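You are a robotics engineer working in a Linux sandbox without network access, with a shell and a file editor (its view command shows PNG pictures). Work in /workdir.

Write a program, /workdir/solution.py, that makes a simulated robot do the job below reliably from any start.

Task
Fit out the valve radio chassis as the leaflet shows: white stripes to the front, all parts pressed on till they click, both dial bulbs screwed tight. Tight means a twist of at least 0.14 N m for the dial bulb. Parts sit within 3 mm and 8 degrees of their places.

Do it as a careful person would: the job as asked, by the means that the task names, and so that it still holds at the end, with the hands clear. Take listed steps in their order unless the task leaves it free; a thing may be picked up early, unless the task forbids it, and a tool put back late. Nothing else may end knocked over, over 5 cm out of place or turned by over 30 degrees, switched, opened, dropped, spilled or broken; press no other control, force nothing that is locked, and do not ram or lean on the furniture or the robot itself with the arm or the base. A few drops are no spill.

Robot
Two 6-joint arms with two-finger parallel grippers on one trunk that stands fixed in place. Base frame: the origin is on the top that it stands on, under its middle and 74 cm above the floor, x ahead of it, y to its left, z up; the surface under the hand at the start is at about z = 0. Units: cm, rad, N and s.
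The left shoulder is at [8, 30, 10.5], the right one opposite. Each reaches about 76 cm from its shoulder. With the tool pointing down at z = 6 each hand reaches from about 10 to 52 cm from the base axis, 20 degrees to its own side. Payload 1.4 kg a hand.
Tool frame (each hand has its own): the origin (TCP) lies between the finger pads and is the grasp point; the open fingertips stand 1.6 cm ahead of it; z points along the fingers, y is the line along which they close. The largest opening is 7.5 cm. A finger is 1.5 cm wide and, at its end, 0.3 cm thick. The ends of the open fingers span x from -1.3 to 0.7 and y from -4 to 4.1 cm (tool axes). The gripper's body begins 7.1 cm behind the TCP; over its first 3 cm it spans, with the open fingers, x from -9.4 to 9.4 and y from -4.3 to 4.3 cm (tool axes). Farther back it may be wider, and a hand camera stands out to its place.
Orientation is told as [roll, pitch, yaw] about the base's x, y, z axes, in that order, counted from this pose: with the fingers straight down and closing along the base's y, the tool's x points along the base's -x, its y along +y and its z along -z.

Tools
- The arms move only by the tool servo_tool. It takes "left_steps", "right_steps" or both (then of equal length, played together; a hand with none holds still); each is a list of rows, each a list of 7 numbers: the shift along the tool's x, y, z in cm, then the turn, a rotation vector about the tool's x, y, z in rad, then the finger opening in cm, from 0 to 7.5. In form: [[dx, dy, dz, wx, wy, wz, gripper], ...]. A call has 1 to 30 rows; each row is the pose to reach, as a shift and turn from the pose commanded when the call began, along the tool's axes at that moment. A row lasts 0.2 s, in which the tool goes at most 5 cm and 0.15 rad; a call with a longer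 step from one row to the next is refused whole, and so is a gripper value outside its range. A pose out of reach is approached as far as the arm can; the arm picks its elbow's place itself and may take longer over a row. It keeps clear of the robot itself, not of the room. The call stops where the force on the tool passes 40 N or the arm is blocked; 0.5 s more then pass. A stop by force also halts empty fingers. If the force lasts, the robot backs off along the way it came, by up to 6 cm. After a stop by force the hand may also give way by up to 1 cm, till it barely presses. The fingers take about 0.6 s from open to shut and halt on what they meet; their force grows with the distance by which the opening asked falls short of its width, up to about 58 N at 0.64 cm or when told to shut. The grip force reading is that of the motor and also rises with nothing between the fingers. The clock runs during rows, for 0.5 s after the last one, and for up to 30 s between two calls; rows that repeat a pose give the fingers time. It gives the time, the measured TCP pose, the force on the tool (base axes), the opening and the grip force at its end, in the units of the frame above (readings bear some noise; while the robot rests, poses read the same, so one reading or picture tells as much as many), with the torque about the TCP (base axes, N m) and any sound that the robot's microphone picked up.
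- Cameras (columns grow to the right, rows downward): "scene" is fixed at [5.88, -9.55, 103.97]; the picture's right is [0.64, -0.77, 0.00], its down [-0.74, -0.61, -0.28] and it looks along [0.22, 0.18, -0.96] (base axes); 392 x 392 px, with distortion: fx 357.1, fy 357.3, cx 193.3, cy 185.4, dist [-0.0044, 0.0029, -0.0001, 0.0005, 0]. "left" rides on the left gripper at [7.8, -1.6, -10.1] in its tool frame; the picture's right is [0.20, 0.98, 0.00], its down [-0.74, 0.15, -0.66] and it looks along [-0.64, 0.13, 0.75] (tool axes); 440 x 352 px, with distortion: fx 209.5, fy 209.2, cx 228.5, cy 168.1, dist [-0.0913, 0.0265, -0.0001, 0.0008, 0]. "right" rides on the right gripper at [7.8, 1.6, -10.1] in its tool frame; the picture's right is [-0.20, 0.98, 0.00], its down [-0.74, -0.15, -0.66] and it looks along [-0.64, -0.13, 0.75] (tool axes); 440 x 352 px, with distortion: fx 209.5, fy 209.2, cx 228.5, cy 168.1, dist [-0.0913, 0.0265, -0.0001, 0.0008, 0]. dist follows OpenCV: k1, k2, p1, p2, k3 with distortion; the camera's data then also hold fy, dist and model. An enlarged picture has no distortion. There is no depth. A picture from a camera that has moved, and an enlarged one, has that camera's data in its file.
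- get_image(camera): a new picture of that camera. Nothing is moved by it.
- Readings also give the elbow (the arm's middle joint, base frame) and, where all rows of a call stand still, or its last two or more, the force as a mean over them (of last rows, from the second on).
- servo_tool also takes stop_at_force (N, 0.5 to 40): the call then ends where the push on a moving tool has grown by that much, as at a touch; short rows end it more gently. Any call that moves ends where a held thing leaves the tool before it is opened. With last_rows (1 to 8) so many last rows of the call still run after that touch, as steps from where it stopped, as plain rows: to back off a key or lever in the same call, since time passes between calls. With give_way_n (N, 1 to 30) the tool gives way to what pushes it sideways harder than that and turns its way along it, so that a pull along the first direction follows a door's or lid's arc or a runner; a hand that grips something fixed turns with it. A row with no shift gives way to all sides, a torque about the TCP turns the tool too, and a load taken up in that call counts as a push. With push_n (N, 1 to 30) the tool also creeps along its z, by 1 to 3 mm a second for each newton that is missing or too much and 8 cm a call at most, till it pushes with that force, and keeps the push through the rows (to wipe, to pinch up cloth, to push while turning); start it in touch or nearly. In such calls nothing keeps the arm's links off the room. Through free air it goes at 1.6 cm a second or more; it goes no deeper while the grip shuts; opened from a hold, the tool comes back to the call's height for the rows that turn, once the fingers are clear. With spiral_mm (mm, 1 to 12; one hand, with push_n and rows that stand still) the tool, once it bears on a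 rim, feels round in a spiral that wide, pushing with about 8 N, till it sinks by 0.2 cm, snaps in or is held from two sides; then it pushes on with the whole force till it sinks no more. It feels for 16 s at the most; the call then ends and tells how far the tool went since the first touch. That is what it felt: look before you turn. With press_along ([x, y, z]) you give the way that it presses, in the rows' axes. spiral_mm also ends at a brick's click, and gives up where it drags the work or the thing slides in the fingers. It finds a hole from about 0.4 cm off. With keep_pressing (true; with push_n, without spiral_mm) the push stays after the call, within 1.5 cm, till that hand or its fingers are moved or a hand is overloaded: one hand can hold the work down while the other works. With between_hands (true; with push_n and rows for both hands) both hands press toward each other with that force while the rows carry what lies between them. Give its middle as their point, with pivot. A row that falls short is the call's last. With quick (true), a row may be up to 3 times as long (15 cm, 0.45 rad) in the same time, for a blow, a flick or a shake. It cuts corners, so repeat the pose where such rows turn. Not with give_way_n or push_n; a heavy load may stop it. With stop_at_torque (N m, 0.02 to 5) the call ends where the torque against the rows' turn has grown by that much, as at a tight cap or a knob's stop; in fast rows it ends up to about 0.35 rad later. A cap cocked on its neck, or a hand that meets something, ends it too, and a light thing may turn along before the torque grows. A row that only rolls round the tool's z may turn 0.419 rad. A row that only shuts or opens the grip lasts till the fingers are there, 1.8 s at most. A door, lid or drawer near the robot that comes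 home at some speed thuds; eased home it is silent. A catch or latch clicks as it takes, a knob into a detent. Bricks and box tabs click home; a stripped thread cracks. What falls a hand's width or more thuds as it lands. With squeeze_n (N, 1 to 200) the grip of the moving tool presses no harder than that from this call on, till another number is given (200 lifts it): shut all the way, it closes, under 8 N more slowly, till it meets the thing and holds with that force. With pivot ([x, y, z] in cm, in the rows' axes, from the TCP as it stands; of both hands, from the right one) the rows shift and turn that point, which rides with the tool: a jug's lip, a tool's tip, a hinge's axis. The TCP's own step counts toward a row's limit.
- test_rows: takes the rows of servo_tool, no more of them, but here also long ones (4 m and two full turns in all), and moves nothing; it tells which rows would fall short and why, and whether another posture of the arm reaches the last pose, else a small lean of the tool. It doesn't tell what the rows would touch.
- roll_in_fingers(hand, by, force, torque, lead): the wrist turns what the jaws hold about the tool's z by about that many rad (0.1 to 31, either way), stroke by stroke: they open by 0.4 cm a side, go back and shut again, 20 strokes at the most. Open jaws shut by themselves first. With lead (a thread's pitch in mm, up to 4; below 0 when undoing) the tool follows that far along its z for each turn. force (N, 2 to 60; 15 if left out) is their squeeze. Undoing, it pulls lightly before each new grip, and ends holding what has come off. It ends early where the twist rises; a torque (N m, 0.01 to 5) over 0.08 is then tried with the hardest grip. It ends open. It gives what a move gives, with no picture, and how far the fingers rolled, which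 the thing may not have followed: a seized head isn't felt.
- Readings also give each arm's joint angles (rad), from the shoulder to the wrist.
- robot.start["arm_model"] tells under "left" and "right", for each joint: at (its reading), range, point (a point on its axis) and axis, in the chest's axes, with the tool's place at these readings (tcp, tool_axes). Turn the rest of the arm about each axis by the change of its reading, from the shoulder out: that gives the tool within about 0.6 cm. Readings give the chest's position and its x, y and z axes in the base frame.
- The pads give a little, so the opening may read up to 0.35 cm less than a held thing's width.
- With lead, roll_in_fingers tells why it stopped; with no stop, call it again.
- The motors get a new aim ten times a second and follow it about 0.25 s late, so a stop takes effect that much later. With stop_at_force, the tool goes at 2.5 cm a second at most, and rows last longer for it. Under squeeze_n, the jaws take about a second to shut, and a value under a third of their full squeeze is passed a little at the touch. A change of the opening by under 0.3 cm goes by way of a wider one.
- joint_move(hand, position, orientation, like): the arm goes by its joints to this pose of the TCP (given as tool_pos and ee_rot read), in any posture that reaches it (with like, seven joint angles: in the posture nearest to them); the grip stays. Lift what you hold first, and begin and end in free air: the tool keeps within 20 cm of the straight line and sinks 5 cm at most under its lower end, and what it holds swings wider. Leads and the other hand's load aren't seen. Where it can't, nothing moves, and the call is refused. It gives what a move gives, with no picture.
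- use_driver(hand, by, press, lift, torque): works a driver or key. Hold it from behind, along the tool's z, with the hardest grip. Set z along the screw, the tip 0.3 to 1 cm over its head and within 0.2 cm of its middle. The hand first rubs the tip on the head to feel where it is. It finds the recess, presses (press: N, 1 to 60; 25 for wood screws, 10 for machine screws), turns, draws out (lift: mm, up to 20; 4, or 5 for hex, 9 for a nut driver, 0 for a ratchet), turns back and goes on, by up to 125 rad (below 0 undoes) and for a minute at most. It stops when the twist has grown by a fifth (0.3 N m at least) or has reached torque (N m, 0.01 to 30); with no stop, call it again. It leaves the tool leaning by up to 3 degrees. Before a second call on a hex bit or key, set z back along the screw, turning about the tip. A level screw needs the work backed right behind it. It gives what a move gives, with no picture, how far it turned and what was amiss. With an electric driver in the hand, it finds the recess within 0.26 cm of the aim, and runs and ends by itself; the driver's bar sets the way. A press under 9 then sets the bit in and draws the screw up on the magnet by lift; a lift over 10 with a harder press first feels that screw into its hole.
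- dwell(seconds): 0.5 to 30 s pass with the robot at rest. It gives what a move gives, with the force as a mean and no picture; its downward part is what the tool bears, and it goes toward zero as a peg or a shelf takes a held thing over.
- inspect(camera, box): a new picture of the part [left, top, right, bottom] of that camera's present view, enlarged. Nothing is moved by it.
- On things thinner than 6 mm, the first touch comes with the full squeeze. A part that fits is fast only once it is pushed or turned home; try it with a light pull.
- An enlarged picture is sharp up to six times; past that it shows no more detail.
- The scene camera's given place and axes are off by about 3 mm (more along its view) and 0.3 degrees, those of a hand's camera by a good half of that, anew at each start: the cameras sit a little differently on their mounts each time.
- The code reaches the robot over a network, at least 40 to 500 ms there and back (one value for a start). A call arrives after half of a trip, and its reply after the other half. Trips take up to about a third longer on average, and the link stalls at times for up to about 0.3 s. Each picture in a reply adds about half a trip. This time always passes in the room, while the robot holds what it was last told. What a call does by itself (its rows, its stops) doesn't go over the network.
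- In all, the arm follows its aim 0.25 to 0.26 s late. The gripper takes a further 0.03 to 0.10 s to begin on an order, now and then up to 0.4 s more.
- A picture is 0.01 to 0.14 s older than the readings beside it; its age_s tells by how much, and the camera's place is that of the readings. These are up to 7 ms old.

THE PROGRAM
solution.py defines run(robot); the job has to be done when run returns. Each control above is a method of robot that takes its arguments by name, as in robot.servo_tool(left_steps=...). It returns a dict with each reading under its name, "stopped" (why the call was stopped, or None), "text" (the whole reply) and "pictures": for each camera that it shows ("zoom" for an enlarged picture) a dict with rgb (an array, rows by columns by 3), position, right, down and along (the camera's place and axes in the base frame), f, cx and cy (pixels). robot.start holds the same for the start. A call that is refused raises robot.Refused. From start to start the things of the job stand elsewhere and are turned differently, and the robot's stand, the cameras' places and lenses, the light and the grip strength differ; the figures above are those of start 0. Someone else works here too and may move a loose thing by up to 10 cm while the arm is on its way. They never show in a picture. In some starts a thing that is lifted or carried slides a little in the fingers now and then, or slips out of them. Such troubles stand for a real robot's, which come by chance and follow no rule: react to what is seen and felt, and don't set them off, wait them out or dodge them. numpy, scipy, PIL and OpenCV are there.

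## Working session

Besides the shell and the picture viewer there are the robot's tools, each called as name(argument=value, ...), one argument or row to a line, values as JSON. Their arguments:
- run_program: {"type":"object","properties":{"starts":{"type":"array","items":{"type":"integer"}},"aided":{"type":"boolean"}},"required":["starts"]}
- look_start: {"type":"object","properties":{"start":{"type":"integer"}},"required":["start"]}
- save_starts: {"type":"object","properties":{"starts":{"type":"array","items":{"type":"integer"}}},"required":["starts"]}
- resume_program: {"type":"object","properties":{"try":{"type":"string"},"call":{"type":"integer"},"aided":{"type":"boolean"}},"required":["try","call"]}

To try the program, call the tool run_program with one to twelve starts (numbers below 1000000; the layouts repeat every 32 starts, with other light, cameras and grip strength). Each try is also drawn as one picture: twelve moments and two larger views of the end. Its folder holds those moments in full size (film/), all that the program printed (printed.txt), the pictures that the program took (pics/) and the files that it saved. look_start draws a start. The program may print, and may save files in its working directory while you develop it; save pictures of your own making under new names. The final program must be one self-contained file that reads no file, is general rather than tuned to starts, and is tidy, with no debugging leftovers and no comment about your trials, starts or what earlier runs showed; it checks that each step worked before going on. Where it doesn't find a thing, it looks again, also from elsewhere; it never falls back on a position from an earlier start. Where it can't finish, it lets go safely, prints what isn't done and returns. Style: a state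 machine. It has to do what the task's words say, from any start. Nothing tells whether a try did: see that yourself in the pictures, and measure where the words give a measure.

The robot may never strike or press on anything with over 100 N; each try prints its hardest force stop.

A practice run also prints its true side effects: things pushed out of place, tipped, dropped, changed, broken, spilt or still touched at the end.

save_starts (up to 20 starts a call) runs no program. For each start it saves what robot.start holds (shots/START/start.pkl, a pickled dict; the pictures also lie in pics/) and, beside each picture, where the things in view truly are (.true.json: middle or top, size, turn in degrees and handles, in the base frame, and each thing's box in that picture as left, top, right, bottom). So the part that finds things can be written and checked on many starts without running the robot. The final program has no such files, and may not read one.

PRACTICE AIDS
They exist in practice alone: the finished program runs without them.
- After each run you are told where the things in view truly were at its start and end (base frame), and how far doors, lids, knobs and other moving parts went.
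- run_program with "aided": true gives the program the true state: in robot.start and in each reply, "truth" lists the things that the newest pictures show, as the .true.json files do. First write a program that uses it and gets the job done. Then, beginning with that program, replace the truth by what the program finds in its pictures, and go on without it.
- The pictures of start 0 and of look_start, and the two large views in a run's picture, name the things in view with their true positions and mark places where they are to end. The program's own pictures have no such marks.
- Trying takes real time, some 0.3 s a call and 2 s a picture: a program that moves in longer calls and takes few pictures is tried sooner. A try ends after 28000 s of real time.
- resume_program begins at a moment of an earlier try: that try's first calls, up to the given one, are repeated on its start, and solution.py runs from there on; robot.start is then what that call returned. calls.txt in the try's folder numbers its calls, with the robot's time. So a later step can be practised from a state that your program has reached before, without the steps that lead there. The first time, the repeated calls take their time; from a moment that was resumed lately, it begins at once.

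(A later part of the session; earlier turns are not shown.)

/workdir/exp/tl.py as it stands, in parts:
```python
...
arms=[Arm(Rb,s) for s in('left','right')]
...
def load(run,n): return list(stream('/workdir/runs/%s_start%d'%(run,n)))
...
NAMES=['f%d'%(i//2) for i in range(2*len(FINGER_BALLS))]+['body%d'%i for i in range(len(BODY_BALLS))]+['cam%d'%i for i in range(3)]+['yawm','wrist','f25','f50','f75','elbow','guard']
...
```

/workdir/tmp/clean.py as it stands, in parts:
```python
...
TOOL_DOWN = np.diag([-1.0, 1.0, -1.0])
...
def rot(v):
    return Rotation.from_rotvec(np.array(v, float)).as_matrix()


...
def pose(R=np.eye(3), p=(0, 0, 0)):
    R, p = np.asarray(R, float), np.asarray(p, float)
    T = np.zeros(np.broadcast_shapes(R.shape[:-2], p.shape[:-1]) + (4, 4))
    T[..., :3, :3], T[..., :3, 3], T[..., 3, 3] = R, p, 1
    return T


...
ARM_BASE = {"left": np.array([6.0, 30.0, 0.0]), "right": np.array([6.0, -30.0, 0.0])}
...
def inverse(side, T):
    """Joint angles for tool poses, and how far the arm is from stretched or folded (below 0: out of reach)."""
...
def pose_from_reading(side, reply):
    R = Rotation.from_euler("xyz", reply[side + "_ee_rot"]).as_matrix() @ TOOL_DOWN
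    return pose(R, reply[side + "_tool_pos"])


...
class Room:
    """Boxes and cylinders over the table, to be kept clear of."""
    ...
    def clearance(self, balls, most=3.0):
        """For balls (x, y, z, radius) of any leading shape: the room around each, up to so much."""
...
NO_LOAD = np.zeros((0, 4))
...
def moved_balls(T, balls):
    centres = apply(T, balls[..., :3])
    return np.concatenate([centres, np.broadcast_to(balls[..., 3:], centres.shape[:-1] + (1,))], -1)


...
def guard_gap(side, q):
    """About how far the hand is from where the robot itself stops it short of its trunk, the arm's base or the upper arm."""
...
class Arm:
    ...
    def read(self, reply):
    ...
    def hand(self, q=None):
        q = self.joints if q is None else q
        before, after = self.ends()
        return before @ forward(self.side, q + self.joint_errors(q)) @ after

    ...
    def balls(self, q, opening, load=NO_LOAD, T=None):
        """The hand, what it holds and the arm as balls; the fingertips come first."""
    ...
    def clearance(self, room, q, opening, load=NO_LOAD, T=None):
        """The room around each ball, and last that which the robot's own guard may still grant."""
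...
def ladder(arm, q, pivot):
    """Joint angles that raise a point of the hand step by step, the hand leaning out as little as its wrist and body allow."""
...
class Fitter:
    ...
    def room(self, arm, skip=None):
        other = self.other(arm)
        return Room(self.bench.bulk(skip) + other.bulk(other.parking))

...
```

View /workdir/tmp/s.png

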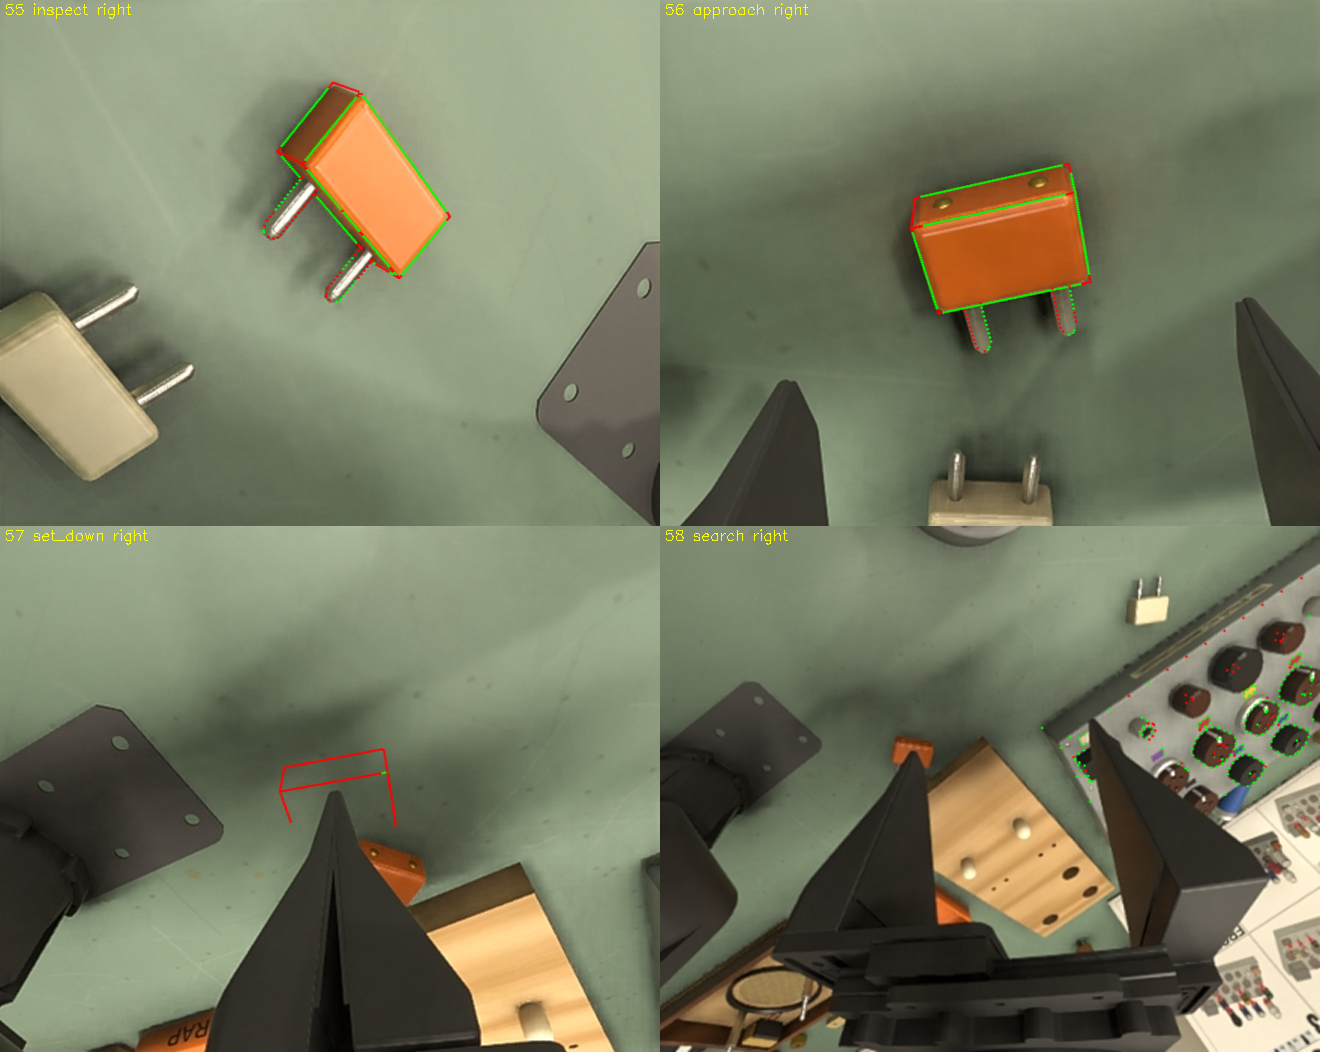

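```bash
cd /workdir; ./lg 021 6 290 380 | grep -v "load \[" | head -60; cat > exp/t61.py <<'E'
exec(open('/workdir/exp/tl.py').read())
run,n=sys.argv[1],int(sys.argv[2])
L=load(run,n)
R=[d for d in L if d['name']=='noroute']
for d in R[:int(sys.argv[3]) if len(sys.argv)>3 else 3]:
    arm=arms[d['side']=='right']; arm.errors=d['errors']; arm.joints=d['joints']; room=Room.__new__(Room); room.__dict__=d['room']
    opening=d['args'][0]; ld=d['args'][1] if len(d['args'])>1 else NO_LOAD
    names=NAMES[:-7]+['load%d'%i for i in range(len(ld))]+NAMES[-7:]
    held=moved_balls(arm.hand(),ld); pivot=ld[np.argmin(held[:,2]),:3] if len(ld) else np.zeros(3)
    print('---',d['side'],d['joints'],d['goal'])
    for nm,q in(('up',d['joints']),('down',d['goal'])):
        lad=ladder(arm,q,pivot); g=arm.clearance(room,lad,opening,ld); b=arm.balls(lad,opening,ld)
        print(nm,arm.hand(q)[:3,3],' '.join('%s %.1f/%.0f'%(names[k.argmin()],k.min(),(bb[:,2]-bb[:,3]).min()) for k,bb in zip(g,b)))
E
python exp/t61.py 021 6 4;python exp/t61.py 021 3 2;python exp/t61.py 021 9 3
```

```text
CHECK t292 c138 v34
INSPECT t292 c138 v34 orange block
 best 0.48 n290 s1.3 view 36
 best 0.45 n296 s1.3 view 36
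 sight_thing 0.51 n291 s0.8 view 36
 thing orange block True [55.96 5.92 1.15] [18.8 88.24]
 plan orange block cost 10.47 stops 76 214
APPROACH t295 c141 v36
 allowed False -0.2 [-1.87 -0.45 2.61 0.59 0.29 0.6 ]
 sight_thing 0.00 n0 s0.0 view 37
 thing orange block False [55.96 5.92 1.15] [18.8 88.24]
 pick left 5774 of 736 z [0.5 -0.01 -0.86]
INSPECT t304 c144 v37 orange block
 best 0.62 n289 s1.3 view 39
 best 0.55 n292 s0.3 view 39
 sight_thing 0.62 n289 s0.2 view 39
 thing orange block True [55.62 6.06 1.37] [0.51 87.59]
 plan orange block cost 10.70 stops 99 214
APPROACH t309 c147 v39
 sight_thing 0.43 n289 s2.2 view 40
 thing orange block True [55.63 5.97 1.19] [-34.93 88.37]
 pick right 4045 of 736 z [0.28 0.58 -0.76]
GRIP t324 c150 v40
 down [0.03 0.03 0.16 0.05 -0.12 -0.05] [-3.5 -2.6 -0.4]
 grip (0.0,) 3.38
 lifted F [-1.9 -2.1 -1. ]
CARRY t339 c161 v40
 no route right [0.56 1.01 0.76 0.75 -0.33 -0.45] [2.33 -0.51 2.57 0.63 0.63 0.92]
 allowed False -0.0 [1.71 -0.84 2.84 0.41 0.12 0.15]
 allowed False 0.6 [1.52 -0.48 2.73 0.18 0.16 0.21]
 goal False None [4.14 -8.88 0.72] [-32.52 90. ] q [1.88 -0.78 2.7 0.57 0.39 0.5 ]
SET_DOWN t346 c164 v40
 ## Mishap("the orange block can't be brought over its place")
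RECOVER t353 c170 v41
CARRY t356 c172 v41
 goal False None [-3.36 -8.88 0.72] [-32.52 90. ] q [2.32 -0.51 2.55 0.65 0.6 0.91]
SET_DOWN t358 c173 v41
 ## Mishap("the orange block can't be brought over its place")
RECOVER t365 c179 v42
CARRY t368 c181 v42
 no route right [2.31 -0.51 2.56 0.64 0.6 0.9 ] [0.56 1.05 0.64 0.84 -0.31 -0.46]
 ## Mishap('no way to carry the orange block')
RECOVER t368 c181 v42
CARRY t373 c183 v42
 no route right [2.31 -0.53 2.49 0.75 0.6 0.89] [0.56 1.05 0.64 0.84 -0.31 -0.46]
 ## Mishap('no way to carry the orange block')
RECOVER t373 c183 v42
CARRY t378 c185 v42
 no route right [2.3 -0.54 2.41 0.84 0.6 0.89] [0.56 1.05 0.64 0.84 -0.31 -0.46]
 ## Mishap('no way to carry the orange block')
RECOVER t378 c185 v42
--- right [ 0.561  1.005  0.761  0.754 -0.327 -0.45 ] [ 2.332 -0.513  2.573  0.627  0.628  0.925]
up [55.023  4.296  4.345] load2 2.2/2 cam0 3.0/3 f0 3.0/5 f0 3.0/6 f0 3.0/8 f0 3.0/9 f0 3.0/11 f0 3.0/12 f0 3.0/14 f0 3.0/15 f0 3.0/16 f0 3.0/18 f0 3.0/19 f0 3.0/20 f0 3.0/21 f0 3.0/21 f0 3.0/22
down [ -3.587 -10.62    4.543] load2 2.2/2 load2 2.2/3 load2 2.2/5 load2 2.2/6 load2 2.4/8 f0 3.0/9 f0 3.0/11 f0 3.0/12 f0 3.0/14 f0 3.0/15 f0 3.0/17 f0 3.0/18 f0 3.0/20 f0 3.0/21 f0 3.0/23 f0 3.0/24 f0 3.0/26
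--- right [ 2.307 -0.51   2.564  0.64   0.6    0.895] [ 0.563  1.047  0.644  0.845 -0.314 -0.463]
up [ -3.327 -10.703   4.508] load2 2.3/2 load2 2.3/3 load2 2.3/5 load2 2.3/6 load2 2.4/8 f0 3.0/9 f0 3.0/11 f0 3.0/12 f0 3.0/14 f0 3.0/15 f0 3.0/17 f0 3.0/18 f0 3.0/20 f0 3.0/21 f0 3.0/23 f0 3.0/24 f0 3.0/26
down [55.185  4.287  5.041] cam0 2.8/3 f0 3.0/4 f0 3.0/5 f0 3.0/7 f0 3.0/8 f0 3.0/10 f0 3.0/11 f0 3.0/13 f0 3.0/14 f0 3.0/16 f0 3.0/17 f0 3.0/18 f0 3.0/19 f0 3.0/20 f0 3.0/21 f0 3.0/22 f0 3.0/23
--- right [ 2.305 -0.531  2.489  0.746  0.599  0.892] [ 0.563  1.047  0.644  0.845 -0.314 -0.463]
up [ -3.209 -10.83    6.523] load2 2.4/4 load2 2.4/5 load2 2.4/7 load2 2.6/8 f0 3.0/10 f0 3.0/11 f0 3.0/13 f0 3.0/14 f0 3.0/16 f0 3.0/17 f0 3.0/19 f0 3.0/20 f0 3.0/22 f0 3.0/23 f0 3.0/25 f0 3.0/26 f0 3.0/28
down [55.185  4.287  5.041] cam0 2.8/3 f0 3.0/4 f0 3.0/5 f0 3.0/7 f0 3.0/8 f0 3.0/10 f0 3.0/11 f0 3.0/13 f0 3.0/14 f0 3.0/16 f0 3.0/17 f0 3.0/18 f0 3.0/19 f0 3.0/20 f0 3.0/21 f0 3.0/22 f0 3.0/23
--- right [ 2.3   -0.545  2.41   0.843  0.598  0.887] [ 0.563  1.047  0.644  0.845 -0.314 -0.463]
up [ -3.047 -10.893   8.622] load2 2.4/6 load2 2.4/7 load2 2.9/9 f0 3.0/10 f0 3.0/12 f0 3.0/13 f0 3.0/15 f0 3.0/16 f0 3.0/18 f0 3.0/19 f0 3.0/21 f0 3.0/22 f0 3.0/24 f0 3.0/25 f0 3.0/27 f0 3.0/28 f0 3.0/29
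down [55.185  4.287  5.041] cam0 2.8/3 f0 3.0/4 f0 3.0/5 f0 3.0/7 f0 3.0/8 f0 3.0/10 f0 3.0/11 f0 3.0/13 f0 3.0/14 f0 3.0/16 f0 3.0/17 f0 3.0/18 f0 3.0/19 f0 3.0/20 f0 3.0/21 f0 3.0/22 f0 3.0/23
--- right [ 2.103 -0.457  2.285  1.281  0.68  -1.424] [ 1.193  0.879  0.609  1.471  0.604 -1.739]
up [ 10.784 -10.743  15.18 ] f0 3.0/13 f0 3.0/14 f0 3.0/16 f0 3.0/17 f0 3.0/19 f0 3.0/20 f0 3.0/21 f0 3.0/23 f0 3.0/24 f0 3.0/25 f0 3.0/27 f0 3.0/28 f0 3.0/28 f0 3.0/28 f0 3.0/28 f0 3.0/28 f0 3.0/28
down [36.941 10.886 15.791] f0 3.0/14 f0 3.0/15 f0 3.0/16 f0 3.0/18 f0 3.0/19 f0 3.0/20 f0 3.0/22 f0 3.0/23 f0 3.0/24 f0 3.0/26 f0 3.0/27 f0 3.0/28 f0 3.0/27 f0 3.0/27 f0 3.0/28 f0 3.0/29 f0 3.0/29
--- left [-0.672  0.911  0.428  1.328  0.388  1.471] [-2.247 -0.518  2.258  1.176 -0.554  1.181]
up [48.115 -5.925 15.58 ] f0 3.0/13 f0 3.0/13 f0 3.0/15 f0 3.0/16 f0 3.0/18 f0 3.0/19 f0 3.0/20 f0 3.0/22 f0 3.0/23 f0 3.0/25 f0 3.0/26 f0 3.0/28 f0 3.0/28 f0 3.0/28 f0 3.0/29 f0 3.0/28 f0 3.0/29
down [ 5.642 10.099 15.56 ] f14 3.0/12 f14 3.0/13 f14 3.0/15 f14 3.0/16 f14 3.0/18 f14 3.0/19 f14 3.0/21 f0 3.0/22 f0 3.0/24 f0 3.0/25 f0 3.0/26 f0 3.0/28 f0 3.0/28 f0 3.0/28 f0 3.0/28 f0 3.0/29 f0 3.0/29
--- left [-0.439  0.687  0.968  1.141  0.827 -1.735] [-2.247 -0.518  2.258  1.176 -0.554  1.181]
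up [43.875 -4.518 20.818] f0 3.0/17 f0 3.0/18 f0 3.0/19 f0 3.0/21 f0 3.0/22 f0 3.0/23 f0 3.0/24 f0 3.0/25 f0 3.0/26 f0 3.0/26 f0 3.0/26 f0 3.0/27 f0 3.0/27 f0 3.0/27 f0 3.0/28 f0 3.0/28 f0 3.0/28
down [ 3.149  9.341 15.781] f5 1.9/13 f5 1.9/14 f5 1.9/15 f5 1.9/17 f5 1.9/18 f5 1.9/20 f5 1.9/21 f5 1.9/22 f5 2.0/24 f2 2.1/25 f2 2.1/26 f2 2.2/28 f2 2.2/29 f2 2.3/29 f2 2.5/29 f2 2.5/29 f2 2.6/29
--- left [-0.439  0.687  0.968  1.141  0.827 -1.735] [-2.268 -0.155  1.916  1.463 -0.459  0.142]
up [43.875 -4.518 20.818] f0 3.0/17 f0 3.0/18 f0 3.0/19 f0 3.0/21 f0 3.0/22 f0 3.0/23 f0 3.0/24 f0 3.0/25 f0 3.0/26 f0 3.0/26 f0 3.0/26 f0 3.0/27 f0 3.0/27 f0 3.0/27 f0 3.0/28 f0 3.0/28 f0 3.0/28
down [-0.947 11.813 15.8  ] f17 2.0/13 f17 2.0/14 f17 2.3/15 f17 2.4/17 f17 2.8/18 f0 3.0/19 f0 3.0/21 f0 3.0/23 f0 3.0/24 f0 3.0/26 f0 3.0/27 f0 3.0/29 f0 3.0/29 f0 3.0/29 f0 3.0/29 f0 3.0/29 f0 3.0/29
--- left [-1.264  0.087  2.056  1.026 -0.05  -0.773] [-1.291  0.604  1.335  1.242 -0.004 -1.549]
up [10.138  5.522  4.365] load2 1.9/2 cam0 2.3/3 cam0 2.3/4 cam0 2.3/6 cam0 2.3/7 cam0 2.3/9 cam0 2.3/10 cam0 2.3/12 cam0 2.3/13 cam0 2.6/15 f0 3.0/16 f0 3.0/18 f0 3.0/19 f0 3.0/21 f0 3.0/22 f0 3.0/23 f0 3.0/25
down [ 12.218 -11.182   4.803] cam0 2.2/2 cam0 2.2/3 cam0 1.3/5 cam0 0.3/6 cam0 -0.1/8 cam0 0.2/9 cam0 0.5/11 cam0 -0.6/12 cam0 -0.8/14 cam0 -0.3/15 cam0 0.0/16 cam0 0.3/18 cam0 0.9/19 cam0 1.1/21 cam0 1.4/22 cam0 2.0/24 cam0 2.3/25
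```

```bash
cd /workdir; cat > exp/t62.py <<'E'
exec(open('/workdir/exp/tl.py').read())
arm=arms[1]
for p in [(-0.3, 1.7, 0.9), (-0.5, 1.5, 1.2), (0.1, 1.2, 0.9),(-0.8,2.1,1.3),(-0.7,1.9,1.4),(-0.6,1.9,1.4),(-0.9,2.1,1.2),(-0.6,1.8,1.45),(-0.7,2.0,1.3),(-0.5,1.9,1.4)]:
    rng=np.random.default_rng(0)
    q=np.c_[np.full(200,1.77),np.tile(p,(200,1)),rng.uniform(-.8,.8,200),rng.uniform(-1.9,1.9,200)]
    b=arm.balls(q,3.0); r=(np.linalg.norm(b[...,:2]-ARM_BASE['right'][:2],axis=-1)+b[...,3]).max(1); z=(b[...,2]-b[...,3]).min(1); g=guard_gap('right',q)
    print(p,'r',np.percentile(r,[10,50,90]),'z',np.percentile(z,[10,50,90]),'guard',np.percentile(g,[10,50,90]))
E
python exp/t62.py
```

```text
(-0.3, 1.7, 0.9) r [33.84  35.572 37.703] z [24.978 26.444 29.892] guard [14.123 15.571 15.8  ]
(-0.5, 1.5, 1.2) r [25.253 26.968 28.767] z [28.668 28.668 28.668] guard [12.249 15.77  15.77 ]
(0.1, 1.2, 0.9) r [44.043 46.159 48.405] z [28.669 31.266 31.768] guard [15.675 15.675 15.675]
(-0.8, 2.1, 1.3) r [21.938 21.938 21.938] z [16.869 18.462 22.177] guard [3.122 7.583 9.413]
(-0.7, 1.9, 1.4) r [20.007 20.007 22.359] z [20.803 22.396 25.692] guard [ 5.089 10.201 11.898]
(-0.6, 1.9, 1.4) r [21.433 21.851 23.788] z [19.479 20.999 24.876] guard [ 5.089 10.201 11.898]
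(-0.9, 2.1, 1.2) r [23.68 23.68 23.68] z [19.334 20.667 21.911] guard [ 4.155  9.268 11.037]
(-0.6, 1.8, 1.45) r [20.796 21.174 23.365] z [21.979 23.548 27.289] guard [ 5.719 11.192 12.737]
(-0.7, 2.0, 1.3) r [20.673 21.074 23.409] z [18.668 20.261 23.976] guard [ 4.749  9.856 11.579]
(-0.5, 1.9, 1.4) r [23.716 23.82  25.217] z [18.077 19.447 23.496] guard [ 5.089 10.201 11.898]
```

```bash
cd /workdir; grep -h "allowed" runs/021_start*/out.txt | awk '{print $2,$3}' | sort | uniq -c | sort -k3,3n -k2,2 | awk '{printf "%s:%s=%s ",$3,$2,$1}'; echo; ./lg 021 6 385 450 | grep -v "load \[" | head -24;  grep -h "allowed False" runs/021_start*/out.txt | awk '$3>0.35' | sort -u | awk 'NR%3==0' | head -20
```

```text
-0.4:False=1 -0.3:False=1 -0.2:False=2 -0.1:False=3 0.0:False=4 -0.0:False=6 0.1:False=14 0.1:True=1 0.2:False=12 0.2:True=4 0.3:False=4 0.3:True=1 0.4:False=1 0.4:True=2 0.5:False=1 0.5:True=3 0.6:False=1 0.6:True=4 0.7:True=2 0.8:False=1 0.9:False=5 0.9:True=1 1.0:True=1 
INSPECT t403 c198 v42 orange block
 best 0.54 n291 s1.0 view 44
 best 0.46 n290 s0.6 view 44
 sight_thing 0.56 n291 s0.3 view 44
 thing orange block True [-2.73 -9.23 0.9 ] [-59.53 87.75]
 plan orange block cost 2.89 direct 392 214
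APPROACH t409 c201 v44
 allowed False 0.3 [-1.44 0.8 1.33 1.27 0.54 -1.08]
 allowed False 0.2 [-1.44 0.79 1.34 1.26 0.54 -1.09]
 allowed False 0.2 [-1.44 0.8 1.33 1.26 0.54 -1.09]
 allowed False 0.1 [-1.44 0.79 1.34 1.25 0.54 -1.09]
 allowed False 0.2 [-1.44 0.8 1.34 1.25 0.54 -1.09]
 allowed False 0.0 [-1.45 0.79 1.35 1.25 0.54 -1.09]
 allowed False 0.1 [-1.44 0.8 1.35 1.24 0.54 -1.09]
 allowed False -0.1 [-1.45 0.79 1.35 1.24 0.54 -1.1 ]
 allowed False 0.3 [-1.41 0.87 1.27 1.34 0.63 -1.01]
 allowed False 0.4 [-1.41 0.88 1.26 1.35 0.63 -1.01]
 ## Mishap('no way to take hold of the orange block')
RECOVER t409 c211 v44
INSPECT t415 c212 v44 orange block
 best 0.55 n289 s1.0 view 46
 best 0.46 n290 s1.7 view 46
 best 0.58 n289 s0.3 view 46
 best 0.48 n290 s0.3 view 46
    allowed False 0.6 [ 1.52 -0.48  2.73  0.18  0.16  0.21]
    allowed False 0.9 [-2.23  0.2   2.41  0.96 -0.58  0.92]
    allowed False 0.9 [-2.24  0.2   2.4   0.97 -0.58  0.92]
```

```bash
cd /workdir; ./lg 021 4 440 720 | grep -v "load \[\|best\|sight_thing" | head -70
```

```text
INSPECT t446 c177 v46 yellow coil
 thing yellow coil True [47.18 -25.11 1.82] [81.74 93.1 ]
 plan yellow coil cost 7.32 stops 682 526
APPROACH t450 c180 v48
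 allowed False -0.0 [2.09 -0.1 2.32 0.89 0. -0.79]
 allowed False 0.3 [2.12 -0.14 2.35 0.89 0. -1.02]
 thing yellow coil True [47.18 -25.11 1.87] [67.44 92.06]
 pick right 456 of 1104 z [0.01 0.03 -1. ]
GRIP t462 c184 v49
 down [-0.75 0.36 -0.61 1.17 1.3 -0.07] [-1.1 0.1 2.2]
 grip (0.0,) 2.95
 ## Mishap("the yellow coil doesn't come up")
RECOVER t478 c195 v49
 grip (3.5500000000000003,) 3.57
 grip (7.5,) 7.46
INSPECT t487 c200 v49 yellow coil
SEARCH t499 c206 v53
 missing []
INSPECT t532 c214 v56 yellow coil
 thing yellow coil True [60.05 -24.25 1.79] [74. 90.88]
 plan yellow coil cost 13.51 stops 3 525
APPROACH t536 c217 v58
 thing yellow coil True [60.15 -24.25 1.81] [83.51 90.99]
 pick right 5727 of 1104 z [0.36 0.05 -0.93]
GRIP t550 c220 v59
 down [-0.63 0.25 -0.51 0.85 0.92 0.12] [-0.4 1.2 5.6]
 grip (0.0,) 2.96
 ## Mishap("the yellow coil doesn't come up")
RECOVER t570 c232 v59
 grip (3.56,) 3.57
 grip (7.5,) 7.45
INSPECT t578 c237 v59 yellow coil
 thing yellow coil True [59.83 -24.13 1.62] [-116.51 88.7 ]
 plan yellow coil cost 11.12 stops 138 524
APPROACH t593 c244 v63
 thing yellow coil True [59.82 -24. 1.63] [-121.82 88.7 ]
 pick right 3531 of 1104 z [0.19 0.1 -0.98]
GRIP t606 c247 v64
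 down [-0.76 0.15 -0.56 0.82 1.18 0.2 ] [-6.5 -0.1 0.6]
 grip (0.0,) 2.97
 ## Mishap("the yellow coil doesn't come up")
RECOVER t624 c259 v64
 grip (3.5700000000000003,) 3.56
 grip (7.5,) 7.48
INSPECT t634 c264 v64 yellow coil
 thing yellow coil False [57.31 -23.71 1.27] [-105.99 88.3 ]
 plan yellow coil cost 11.75 stops 130 524
APPROACH t647 c270 v68
 thing yellow coil True [57.26 -23.42 1.38] [-107.97 87.93]
 pick right 4177 of 1104 z [0.12 -0.01 -0.99]
GRIP t659 c272 v69
 down [-0.79 0.25 -1.02 0.88 1.35 0.1 ] [1. -0.1 0.7]
 grip (0.0,) 2.98
 ## Mishap("the yellow coil doesn't come up")
RECOVER t675 c283 v69
 grip (3.58,) 3.59
 grip (7.5,) 7.5
INSPECT t685 c288 v69 yellow coil
 thing yellow coil True [55.44 -23.28 1.2 ] [-111.43 88.53]
 plan yellow coil cost 10.66 stops 261 525
APPROACH t694 c294 v73
 thing yellow coil True [55.31 -23.42 1.46] [-109.38 88.59]
 pick right 948 of 1104 z [0.11 0.3 -0.95]
GRIP t704 c296 v74
 down [-0.85 0.18 -0.4 0.62 1.26 -0.03] [-1.2 0.2 5.7]
 grip (0.0,) 3.02
 ## Mishap("the yellow coil doesn't come up")
FINISH t719 c307 v74
```

```bash
cd /workdir; cat > exp/t63.py <<'E'
exec(open('/workdir/exp/tl.py').read())
run,n,side,c0,c1=sys.argv[1],int(sys.argv[2]),sys.argv[3],int(sys.argv[4]),int(sys.argv[5])
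L=load(run,n); T=None
for d in L:
    if d['name']!='call': continue
    r=d['r']; M=pose_from_reading(side,r); kw=d['kw']
    if d['what']=='joint_move' and kw['hand']==side: T=pose(Rotation.from_euler('xyz',kw['orientation']).as_matrix()@TOOL_DOWN,kw['position'])
    elif d['what']=='servo_tool' and side+'_steps' in kw and T is not None:
        row=np.array(kw[side+'_steps'][-1]); T=T@pose(rot(row[3:6]),row[:3])
        if r['stopped']: T=M
    else: continue
    if c0<=d['call']<=c1: print(d['call'],d['state'][:6],'%.0f'%r['clock'],len(kw.get(side+'_steps',[])),M[:3,3].round(2),'aim-q',((inverse(side,T)[0]-inverse(side,M)[0])*1000).round(0),'F',r[side+'_force'],r['stopped'] or '')
E
python exp/t63.py 021 4 right 150 200
```

```text
150 set_do 406 1 [ 48.07 -28.51   2.03] aim-q [-11.  27. -38.  -3.  27. -20.] F [-3.9, 0.6, 4.2] 
151 set_do 407 1 [ 48.08 -28.54   2.05] aim-q [-12.  31. -37.  -7.  29. -26.] F [-2.7, 1.2, 4.5] 
152 set_do 408 1 [ 48.11 -28.54   2.02] aim-q [-13.  34. -35. -10.  29. -27.] F [-4.6, 1.1, 6.0] 
153 set_do 409 1 [ 48.13 -28.56   2.03] aim-q [-13.  35. -36. -11.  30. -26.] F [-3.2, 1.1, 6.0] 
154 recove 410 2 [ 48.13 -28.56   2.01] aim-q [-13.  34. -37. -10.  30. -26.] F [-5.1, 0.4, 4.2] 
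155 recove 412 7 [ 47.33 -28.3    2.84] aim-q [ -2.  -8. -56.  34.   8.  -2.] F [-1.1, -0.1, -1.6] 
156 carry 414 3 [ 48.09 -28.45   3.25] aim-q [ -4.  -1. -58.  29.  23.  -7.] F [-4.1, 1.2, -1.5] 
158 set_do 417 10 [ 48.08 -28.51   2.07] aim-q [ -5.  18. -28. -10.  30. -15.] F [0.7, 0.0, 5.9] 
159 set_do 418 1 [ 48.1  -28.55   2.06] aim-q [ -6.  22. -38. -11.  28. -19.] F [-2.4, 0.3, 5.2] 
160 set_do 419 1 [ 48.12 -28.55   2.02] aim-q [ -6.  29. -43.  -6.  29. -25.] F [-2.3, 0.8, 5.5] 
161 set_do 420 1 [ 48.14 -28.55   2.01] aim-q [ -6.  34. -42.  -6.  29. -27.] F [-1.5, 0.7, 5.3] 
162 set_do 421 1 [ 48.16 -28.55   2.  ] aim-q [ -6.  35. -38.  -9.  30. -25.] F [-3.0, 0.3, 5.3] 
163 recove 423 2 [ 48.2  -28.55   2.02] aim-q [ -7.  33. -34. -12.  30. -23.] F [-2.8, 0.7, 4.8] 
164 recove 425 7 [ 47.35 -28.23   2.77] aim-q [ -4.  -7. -62.  40.   8.  -4.] F [-1.2, 1.2, -0.5] 
165 carry 427 4 [ 48.19 -28.45   3.36] aim-q [ -4.   1. -57.  30.  22.  -4.] F [-2.3, 0.6, -0.5] 
167 set_do 430 10 [ 47.81 -28.55   2.05] aim-q [ -5.  22. -31. -14.  29. -10.] F [-0.8, -0.4, 6.6] 
168 set_do 431 1 [ 47.84 -28.55   2.04] aim-q [ -6.  28. -46. -20.  28. -12.] F [-3.5, 1.2, 5.4] 
169 set_do 432 1 [ 47.89 -28.58   2.02] aim-q [ -5.  35. -46. -22.  29. -16.] F [-2.0, -0.4, 6.0] 
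170 set_do 433 1 [ 47.95 -28.48   2.02] aim-q [ -8.  40. -45. -23.  28. -21.] F [-3.1, -0.1, 7.1] 
171 set_do 434 1 [ 48.01 -28.62   2.04] aim-q [ -6.  38. -42. -26.  30. -23.] F [-1.0, -0.2, 7.5] 
172 recove 436 2 [ 48.05 -28.6    2.02] aim-q [ -6.  38. -42. -24.  30. -23.] F [-2.9, -0.5, 6.7] 
173 put_by 438 8 [ 48.01 -28.39   2.01] aim-q [ -5.  40. -12.   1.  26. -14.] F [0.1, -0.9, 8.7] 
174 put_by 440 4 [ 47.97 -28.3    2.1 ] aim-q [  1.  15. -22.  21.   8.  -5.] F [1.6, -2.4, 6.6] 
175 put_by 442 3 [ 47.97 -28.35   2.17] aim-q [  1.  17. -22.  21.   5.  -6.] F [0.9, -0.6, 1.1] 
176 put_by 444 9 [ 47.31 -28.22   6.08] aim-q [ -1. -13. -67.  44.   8.  -7.] F [0.9, -0.1, -0.8] 
177 put_by 446 3 [ 47.25 -28.19   6.2 ] aim-q [ -1. -12. -64.  38.   8.  -8.] F [-0.9, -0.3, -1.1] 
178 inspec 450 12 [ 39.65 -33.43  14.06] aim-q [ -4. -17.  -7. -18.  25. -35.] F [2.7, 1.2, 0.9] 
183 approa 462 28 [ 46.78 -27.55   5.5 ] aim-q [ -9.   5. -35.  16.  12.   1.] F [2.6, -0.1, 0.9] 
185 grip 465 2 [ 46.75 -27.54   5.28] aim-q [ -5.  -3. -38.  18.  22.   0.] F [0.5, 0.4, 0.6] 
186 grip 466 1 [ 46.71 -27.62   5.29] aim-q [ -6.  -5. -45.  22.  28.   0.] F [-0.6, -0.6, -0.7] 
187 grip 467 1 [ 46.73 -27.7    5.28] aim-q [ -6.  -6. -47.  25.  28.   0.] F [0.1, 0.1, -0.5] 
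188 grip 468 5 [ 46.68 -27.76   3.75] aim-q [ -7.   5. -28.   8.  28.  -2.] F [0.7, -0.6, 1.5] 
189 grip 470 4 [ 46.55 -27.77   2.  ] aim-q [ -7.   3. -35.  14.  28.  -2.] F [-0.2, 0.7, -0.5] 
190 grip 471 2 [ 46.66 -27.76   1.6 ] aim-q [ -8.   8. -24.   2.  28.  -4.] F [0.1, -0.9, 6.8] 
191 grip 472 1 [ 46.65 -27.74   1.61] aim-q [ -9.   9. -38.   8.  24.  -5.] F [-1.5, -0.9, 4.1] 
192 grip 473 1 [ 46.65 -27.77   1.63] aim-q [ -9.   9. -38.  11.  24.  -5.] F [-0.8, 0.5, 3.4] 
193 grip 474 1 [ 46.64 -27.77   1.63] aim-q [ -9.   8. -36.  13.  24.  -7.] F [-1.1, 0.1, 2.2] 
194 grip 476 3 [ 46.71 -27.81   1.62] aim-q [ -7.   8. -37.  17.  25.  -7.] F [-0.7, 0.7, 2.3] 
195 grip 478 7 [ 46.39 -27.74   2.2 ] aim-q [ -7. -25. -48.  53.  13.  -6.] F [1.2, 0.5, -2.2] 
196 recove 480 2 [ 46.39 -27.74   2.21] aim-q [ -7. -25. -48.  52.  13.  -6.] F [1.0, 0.7, -2.1] 
197 recove 481 5 [ 46.45 -27.51   1.68] aim-q [ -5.  -0. -23.  32.   3.  -6.] F [0.9, -2.0, 4.0] 
198 recove 483 3 [ 46.3  -27.56   1.74] aim-q [ -3.   2. -23.  25.   3.  -5.] F [0.2, -0.3, 0.9] 
199 recove 486 8 [ 45.55 -27.39   5.77] aim-q [ -4. -20. -54.  30.   9.  -6.] F [0.1, 0.1, -2.2] 
200 recove 487 3 [ 45.57 -27.37   5.79] aim-q [ -5. -21. -52.  28.   9.  -7.] F [0.0, 0.4, -0.5] 
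```

```bash
cd /workdir; python exp/t63.py 021 4 right 0 150 | cut -c1-100; grep -n "!" runs/021_start4/out.txt | cut -c1-250 | head
```

```text
4 find_c 11 0 [ 20.47 -52.38  37.91] aim-q [-1.  1.  0. -1.  1.  1.] F [-0.8, 0.1, -0.5] 
14 calibr 51 30 [21.92  2.08 20.49] aim-q [  3.  10.  -7.   7.   6. -15.] F [0.2, 0.2, -0.4] 
16 calibr 58 25 [19.02 13.35 22.52] aim-q [ -4. -10.   3.  -5.   7.   8.] F [-0.1, -1.4, -1.3] 
18 calibr 61 8 [21.44 -3.58 21.91] aim-q [ -6.  -3.  -0.  19. -14. -14.] F [-2.0, 0.4, -0.4] 
20 survey 66 17 [ 22.13 -22.57  19.29] aim-q [-2. -5.  6.  8. 10. 14.] F [1.0, -0.1, 1.4] 
22 survey 74 30 [34.94 -4.7  20.76] aim-q [  4.   4.  -1.  -1.  11. -11.] F [-1.7, -3.8, -2.7] 
23 survey 77 8 [29.26 10.52 20.97] aim-q [ 6.  8. -1. -6. 13. -7.] F [-0.3, -2.3, -0.3] 
25 survey 85 30 [18.91 17.76 22.73] aim-q [ -6.  14.  -9.   5. -15.   8.] F [0.5, 1.2, 0.8] 
26 survey 86 2 [18.92 18.14 21.83] aim-q [ -5.  -6.   7. -11. -11.   8.] F [1.3, 1.7, 1.4] 
28 survey 93 21 [ 36.08 -45.08  17.34] aim-q [ -4. -12.   6.   5.   6.   6.] F [0.4, -0.3, -0.7] 
30 survey 101 30 [ 10.14 -13.21  18.26] aim-q [ 8. -9.  9.  5.  9. -7.] F [0.9, 0.9, 1.3] 
31 survey 104 10 [  4.38 -14.24  19.72] aim-q [  1.  -1.   8.   5.   7. -11.] F [-0.2, 0.0, 0.4] 
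33 survey 108 12 [ 32.01 -26.92  18.37] aim-q [-7.  8.  3. -7.  9. -8.] F [-0.5, -0.8, -1.5] 
35 survey 115 24 [ 20.56 -52.5   37.24] aim-q [-11.  -7.  -9. -11. -11.   4.] F [-0.3, 0.1, -1.2] 
50 survey 163 16 [  9.17 -50.66  25.18] aim-q [ 0. -3.  9.  8.  3. 13.] F [0.8, -0.6, 0.0] 
52 search 188 15 [ 35.9  -16.52  16.05] aim-q [  6.   9. -12.   1.  -5.  10.] F [-2.8, -1.4, -1.7] 
54 search 193 8 [20.71 -8.56 15.2 ] aim-q [  6.  -8.  13. -13.  -7.   5.] F [0.8, -0.8, 1.1] 
56 search 202 30 [ 12.8  -13.05  14.44] aim-q [ 8.  0.  8.  7. 13. -4.] F [-0.1, -0.7, 0.3] 
57 search 204 8 [10.2  -9.98 16.09] aim-q [  2.   4.   5.  -9.  10. -10.] F [-0.9, 0.5, 1.4] 
59 search 213 17 [ 39.97 -33.72  15.82] aim-q [ -7.   7.   9. -12.  -7.  -8.] F [-1.1, 0.4, 1.1] 
61 search 220 21 [ 20.51 -52.72  37.67] aim-q [  4.  -1. -12.  10.   6.  11.] F [0.7, 1.6, -3.4] 
68 approa 247 27 [42.65 -1.28 10.78] aim-q [  3.  11.  -5.   5.  -1. -11.] F [-1.6, -2.8, -1.2] 
70 grip 249 3 [42.68 -1.5  11.03] aim-q [ 1. 12. -9.  8.  5. -7.] F [-2.7, -2.1, -0.8] 
71 grip 250 1 [42.65 -1.51 10.91] aim-q [  1.  17. -12.   9.   9. -10.] F [-3.2, -2.0, -0.4] 
72 grip 251 1 [42.71 -1.62 10.77] aim-q [  1.  17. -14.   8.   5.  -9.] F [-2.5, -2.2, -1.4] 
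73 grip 253 5 [42.86 -1.62  8.97] aim-q [  4. -19.  15. -11.   3.  -6.] F [3.8, 2.5, 1.7] 
74 grip 254 4 [42.73 -1.53  7.3 ] aim-q [  5. -21.  11. -10.   2.  -7.] F [3.7, 2.3, 0.9] 
75 grip 256 3 [42.7  -1.51  6.09] aim-q [  5. -13.   1.  -3.   1.  -4.] F [3.7, 2.7, 2.1] 
76 grip 257 2 [42.71 -1.46  5.17] aim-q [  5. -10.  -2.   1.  -3.  -3.] F [2.4, 3.8, 0.4] 
77 grip 259 3 [42.66 -1.49  5.16] aim-q [  5. -12.   2.  -5.  -2.  -3.] F [0.0, -0.1, -0.4] 
78 grip 261 7 [42.59 -1.46  7.15] aim-q [  3.  -7. -18.  13.  -1.  -3.] F [0.1, -0.4, -1.4] 
79 carry 266 20 [25.11 -0.97 12.73] aim-q [  2.   8.  12. -11.   1.   6.] F [2.3, 1.9, 2.0] 
81 insert 269 7 [24.95 -0.86 11.09] aim-q [ 5. 10.  3. -3.  2. -3.] F [0.6, -0.9, 0.2] 
82 insert 270 1 [24.89 -0.85 11.02] aim-q [ 4.  8. -2. -0.  2. -5.] F [-0.7, 0.1, 0.1] 
83 insert 271 1 [24.9  -0.82 10.98] aim-q [ 4.  7. -7.  4.  4. -6.] F [0.4, -0.2, -0.2] 
84 insert 272 1 [24.89 -0.84 10.99] aim-q [  3.   4. -10.   5.   3.  -9.] F [-0.7, -1.5, -1.0] 
85 insert 273 1 [24.94 -0.78 11.16] aim-q [  3.   1.  -5.   2.   5. -10.] F [-0.9, -2.8, -1.4] 
87 insert 275 2 [25.04 -0.81 11.18] aim-q [ 2.  0. -1.  6.  4. -8.] F [1.1, 1.2, 0.2] 
88 insert 276 1 [24.97 -0.93 11.17] aim-q [ 3. -2.  1.  2.  3. -6.] F [-1.4, -2.5, -1.7] 
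89 insert 280 11 [25.   -0.86 10.35] aim-q [  1.   4.  19. -16.   2.  -2.] F [1.1, 1.7, 4.5] 
90 press 281 4 [25.01 -0.87 10.  ] aim-q [ -1.  17.  13. -15.   2.   2.] F [1.0, 1.2, 4.8] 
91 press 283 5 [25.05 -0.88  9.74] aim-q [ -1.  32.  28. -35.   7.   1.] F [0.4, -1.0, 8.9] 
92 press 285 5 [25.03 -0.89  9.31] aim-q [ -1.  50.  30. -42.  13.   0.] F [-0.6, -0.6, 10.3] 
93 releas 287 5 [25.02 -0.9   9.47] aim-q [ 1.  4.  1. -2.  3.  0.] F [1.2, 1.6, 1.2] 
94 releas 288 3 [25.04 -0.91  9.46] aim-q [ 2.  4.  1. -2.  3.  1.] F [0.0, -0.5, 0.3] 
95 releas 291 8 [25.05 -1.1  14.88] aim-q [  2.  17. -22.  16.   2.   0.] F [-3.0, -3.5, -1.8] 
96 releas 292 3 [25.06 -1.04 14.98] aim-q [ 1.  5. -2. -0.  1.  0.] F [-2.2, -2.1, -2.0] 
97 inspec 295 8 [ 46.85 -14.43  14.9 ] aim-q [ -3. -16.  11. -13.  -7.  -8.] F [2.0, 1.4, 1.0] 
100 approa 300 11 [ 50.36 -19.78  10.96] aim-q [ -6.  12.  -7.   6.  -8. -10.] F [-4.8, -1.7, -1.8] 
102 inspec 306 23 [ 47.71 -22.25  15.13] aim-q [ -3. -14.   7.  -8.  -8.  12.] F [2.9, -0.1, 0.6] 
105 inspec 312 13 [ 46.16 -17.75  17.22] aim-q [ 7.  6. -1.  2. 14. -5.] F [-3.2, -2.3, -2.6] 
108 search 319 18 [ 36.66 -13.59  17.28] aim-q [  5. -11.  12. -16.  10. -12.] F [-0.1, 1.8, 0.4] 
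110 search 327 30 [ 31.73 -26.83  14.57] aim-q [-2. -8.  9.  4. -9.  9.] F [0.7, 0.1, 1.0] 
111 search 329 5 [ 32.31 -29.35  17.89] aim-q [ -1.  -9.  12.   0. -10.  14.] F [0.0, 0.1, 0.1] 
113 inspec 333 11 [ 54.12 -28.67  20.27] aim-q [  6.  16. -14.   8.   9.  -7.] F [-7.8, 2.2, -4.8] 
116 approa 342 23 [ 48.87 -29.39   8.59] aim-q [  6. -20.  20. -17.   6.  -5.] F [4.4, -0.2, 1.0] 
118 grip 344 2 [ 48.87 -29.34   8.47] aim-q [  3. -20.  12. -16.  -1.   4.] F [2.3, -0.2, -0.2] 
119 grip 345 1 [ 49.06 -29.3    8.8 ] aim-q [  4. -19.   8.  -8.  -3.   5.] F [3.4, -0.4, 0.4] 
120 grip 346 1 [ 49.03 -29.28   8.95] aim-q [  4. -18.   8.  -7.  -5.   6.] F [-0.1, -1.0, 0.0] 
121 grip 348 6 [ 48.96 -29.17   5.95] aim-q [  4. -11.   1.  -2.  -7.   8.] F [4.9, -0.6, 1.2] 
122 grip 350 5 [ 48.89 -29.09   4.61] aim-q [  2.  12.   6. -10.  -8.   4.] F [0.8, -0.7, 1.2] 
123 grip 352 4 [ 48.99 -29.14   3.08] aim-q [  2.  10.  13. -12.  -8.   1.] F [-0.6, 0.0, 0.3] 
124 grip 353 2 [ 49.02 -29.12   2.07] aim-q [  2.   8.  15. -13.  -8.  -3.] F [-0.6, 0.6, 1.3] 
125 grip 355 3 [ 49.07 -29.1    2.03] aim-q [ 2. 11.  9. -5. -6. -2.] F [1.9, -0.3, 4.0] 
126 grip 357 8 [ 48.97 -29.11   3.75] aim-q [  2. -21.  -8.   8.  -5.  -1.] F [0.3, -0.8, -1.3] 
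127 carry 361 13 [ 52.16 -26.49   4.7 ] aim-q [  5. -12.  14. -13.   7.   6.] F [2.3, -1.0, 0.6] 
129 set_do 364 8 [ 51.91 -26.37   2.49] aim-q [  5. -16.   9. -14.   5.   8.] F [2.9, -0.5, 0.2] 
130 set_do 365 1 [ 51.98 -26.39   2.51] aim-q [  5. -19.   9. -13.   5.   7.] F [3.1, 0.3, -0.5] 
131 set_do 366 1 [ 51.98 -26.38   2.52] aim-q [  5. -23.  10. -16.   3.   5.] F [2.2, 0.5, -0.7] 
132 set_do 367 1 [ 52.05 -26.33   2.6 ] aim-q [  5. -25.  10. -14.   3.   3.] F [1.0, 0.1, 0.2] 
133 set_do 368 1 [ 52.06 -26.34   2.65] aim-q [  5. -25.   8. -13.   2.   2.] F [1.7, 0.3, -0.6] 
134 recove 369 2 [ 52.05 -26.36   2.67] aim-q [  5. -25.   8. -13.   3.   2.] F [1.8, -0.1, -0.8] 
135 recove 371 6 [ 51.71 -26.46   3.97] aim-q [  2. -14. -22.  15.   1.   0.] F [0.3, 0.2, -2.6] 
137 carry 380 28 [ -0.72 -11.32   6.  ] aim-q [  4.  10.   7. -14.  -5. -11.] F [0.9, 0.6, 1.6] 
139 set_do 383 9 [ -1.2  -10.93   3.59] aim-q [  3.   6.  14.   1.  -1. -21.] F [0.0, 2.1, 1.7] 
140 set_do 384 1 [ -1.2  -10.93   3.59] aim-q [  0.   4.  18.   8.   1. -32.] F [-0.5, 1.3, 1.1] 
141 set_do 385 1 [ -1.2  -10.93   3.59] aim-q [ -2.   2.  21.  15.   4. -38.] F [-1.2, 1.5, 1.5] 
142 set_do 386 1 [ -1.2  -10.94   3.58] aim-q [ -4.   0.  24.  23.   7. -38.] F [-0.9, 2.2, 0.7] 
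143 set_do 387 1 [ -1.2  -10.94   3.58] aim-q [ -4.  -2.  27.  30.  12. -36.] F [-0.5, 1.1, 1.7] 
144 recove 389 2 [ -1.21 -10.94   3.58] aim-q [ -4.  -2.  27.  30.  12. -36.] F [-1.8, 2.0, 1.4] 
145 recove 391 8 [ -1.52 -10.48   6.02] aim-q [ -4. -10.  -0.  28.   3.  -7.] F [-0.1, -0.4, -3.0] 
146 carry 398 30 [ 44.64 -21.7   18.09] aim-q [ -0.  16. -57.  30.  17. -18.] F [-1.9, -0.5, -1.3] 
147 carry 400 5 [ 48.38 -28.72   4.15] aim-q [ -6.   6. -36.  17.  12. -14.] F [-0.5, 0.2, 0.9] 
149 set_do 405 13 [ 48.03 -28.46   2.05] aim-q [-10.  25. -35.   1.  11. -25.] F [-1.8, 0.2, 4.5] 
150 set_do 406 1 [ 48.07 -28.51   2.03] aim-q [-11.  27. -38.  -3.  27. -20.] F [-3.9, 0.6, 4.2] 
95:      ! 284.7 ['heard: snap']
114:      ! 299.9 ['heard: thud']
```

```bash
cd /workdir; sed -n '139,141p' runs/021_start4/calls.txt | cut -c1-300; ls runs/021_start4; grep -rh "joints allow" --include=*.txt runs | cut -c1-250 | sort | uniq -c | sort -rn | head -5; grep -h '^      !' runs/021_start*/out.txt | sed 's/^ *! [0-9.]* //' | sed 's/[0-9.]\+/N/g' | cut -c1-260 | sort | uniq -c | sort -rn | head -12
```

```text
139 383.3 s servo_tool
140 384.3 s servo_tool
141 385.4 s servo_tool
calls.txt
film
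film.png
log.pk
out.txt
pics
printed.txt
solution.py
      2 left joints allow a turn about the tool's z of: [2.094, -2.094]
      1 chest axes: [[1.0, 0.0, 0.0], [0.0, 1.0, 0.0], [0.0, 0.0, 1.0]] dict_keys(['stopped', 'text', 'clock', 'left_tool_pos', 'left_ee_rot', 'left_force', 'left_mean force', 'left_torque', 'left_gripper_width', 'left_gripper_force', 'left_joint angles', 'l
      1 None ['clock: 34.4', 'right_tool_pos: [18.97, -21.2, 16.23]', 'right_ee_rot: [0.009, -0.427, 0.597]', 'right_force: [0.1, 0.2, 0.8]', 'right_mean force: [-0.22, 0.15, 0.01]', 'right_torque: [-0.01, -0.02, -0.03]', 'right_gripper_width: 7.52', 'right_
      1 None ['clock: 31.8', 'right_tool_pos: [18.97, -21.2, 16.24]', 'right_ee_rot: [0.007, -0.427, 0.597]', 'right_force: [0.0, -0.1, -1.4]', 'right_mean force: [-0.31, -0.34, -1.13]', 'right_torque: [0.03, -0.02, 0.0]', 'right_gripper_width: 1.98', 'right
      1 None ['clock: 29.6', 'right_tool_pos: [16.68, -22.92, 10.99]', 'right_ee_rot: [-0.009, -0.248, 0.605]', 'right_force: [0.0, 0.7, 0.2]', 'right_mean force: [0.28, 0.88, 0.77]', 'right_torque: [-0.03, -0.02, -0.01]', 'right_gripper_width: 1.98', 'right
     70 ['heard: snap']
      4 ["right hand out of reach, approached as far as the arm can: row N (row N: the arm would meet the robot's body; short by N cm and N rad)"]
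      2 ["left hand out of reach, approached as far as the arm can: row N (row N: the arm would meet the robot's body; short by N cm and N rad)"]
      1 ['stopped in row N (right hand): the held thing left the tool; the commanded pose is now the measured one']
      1 ['heard: thud']
```

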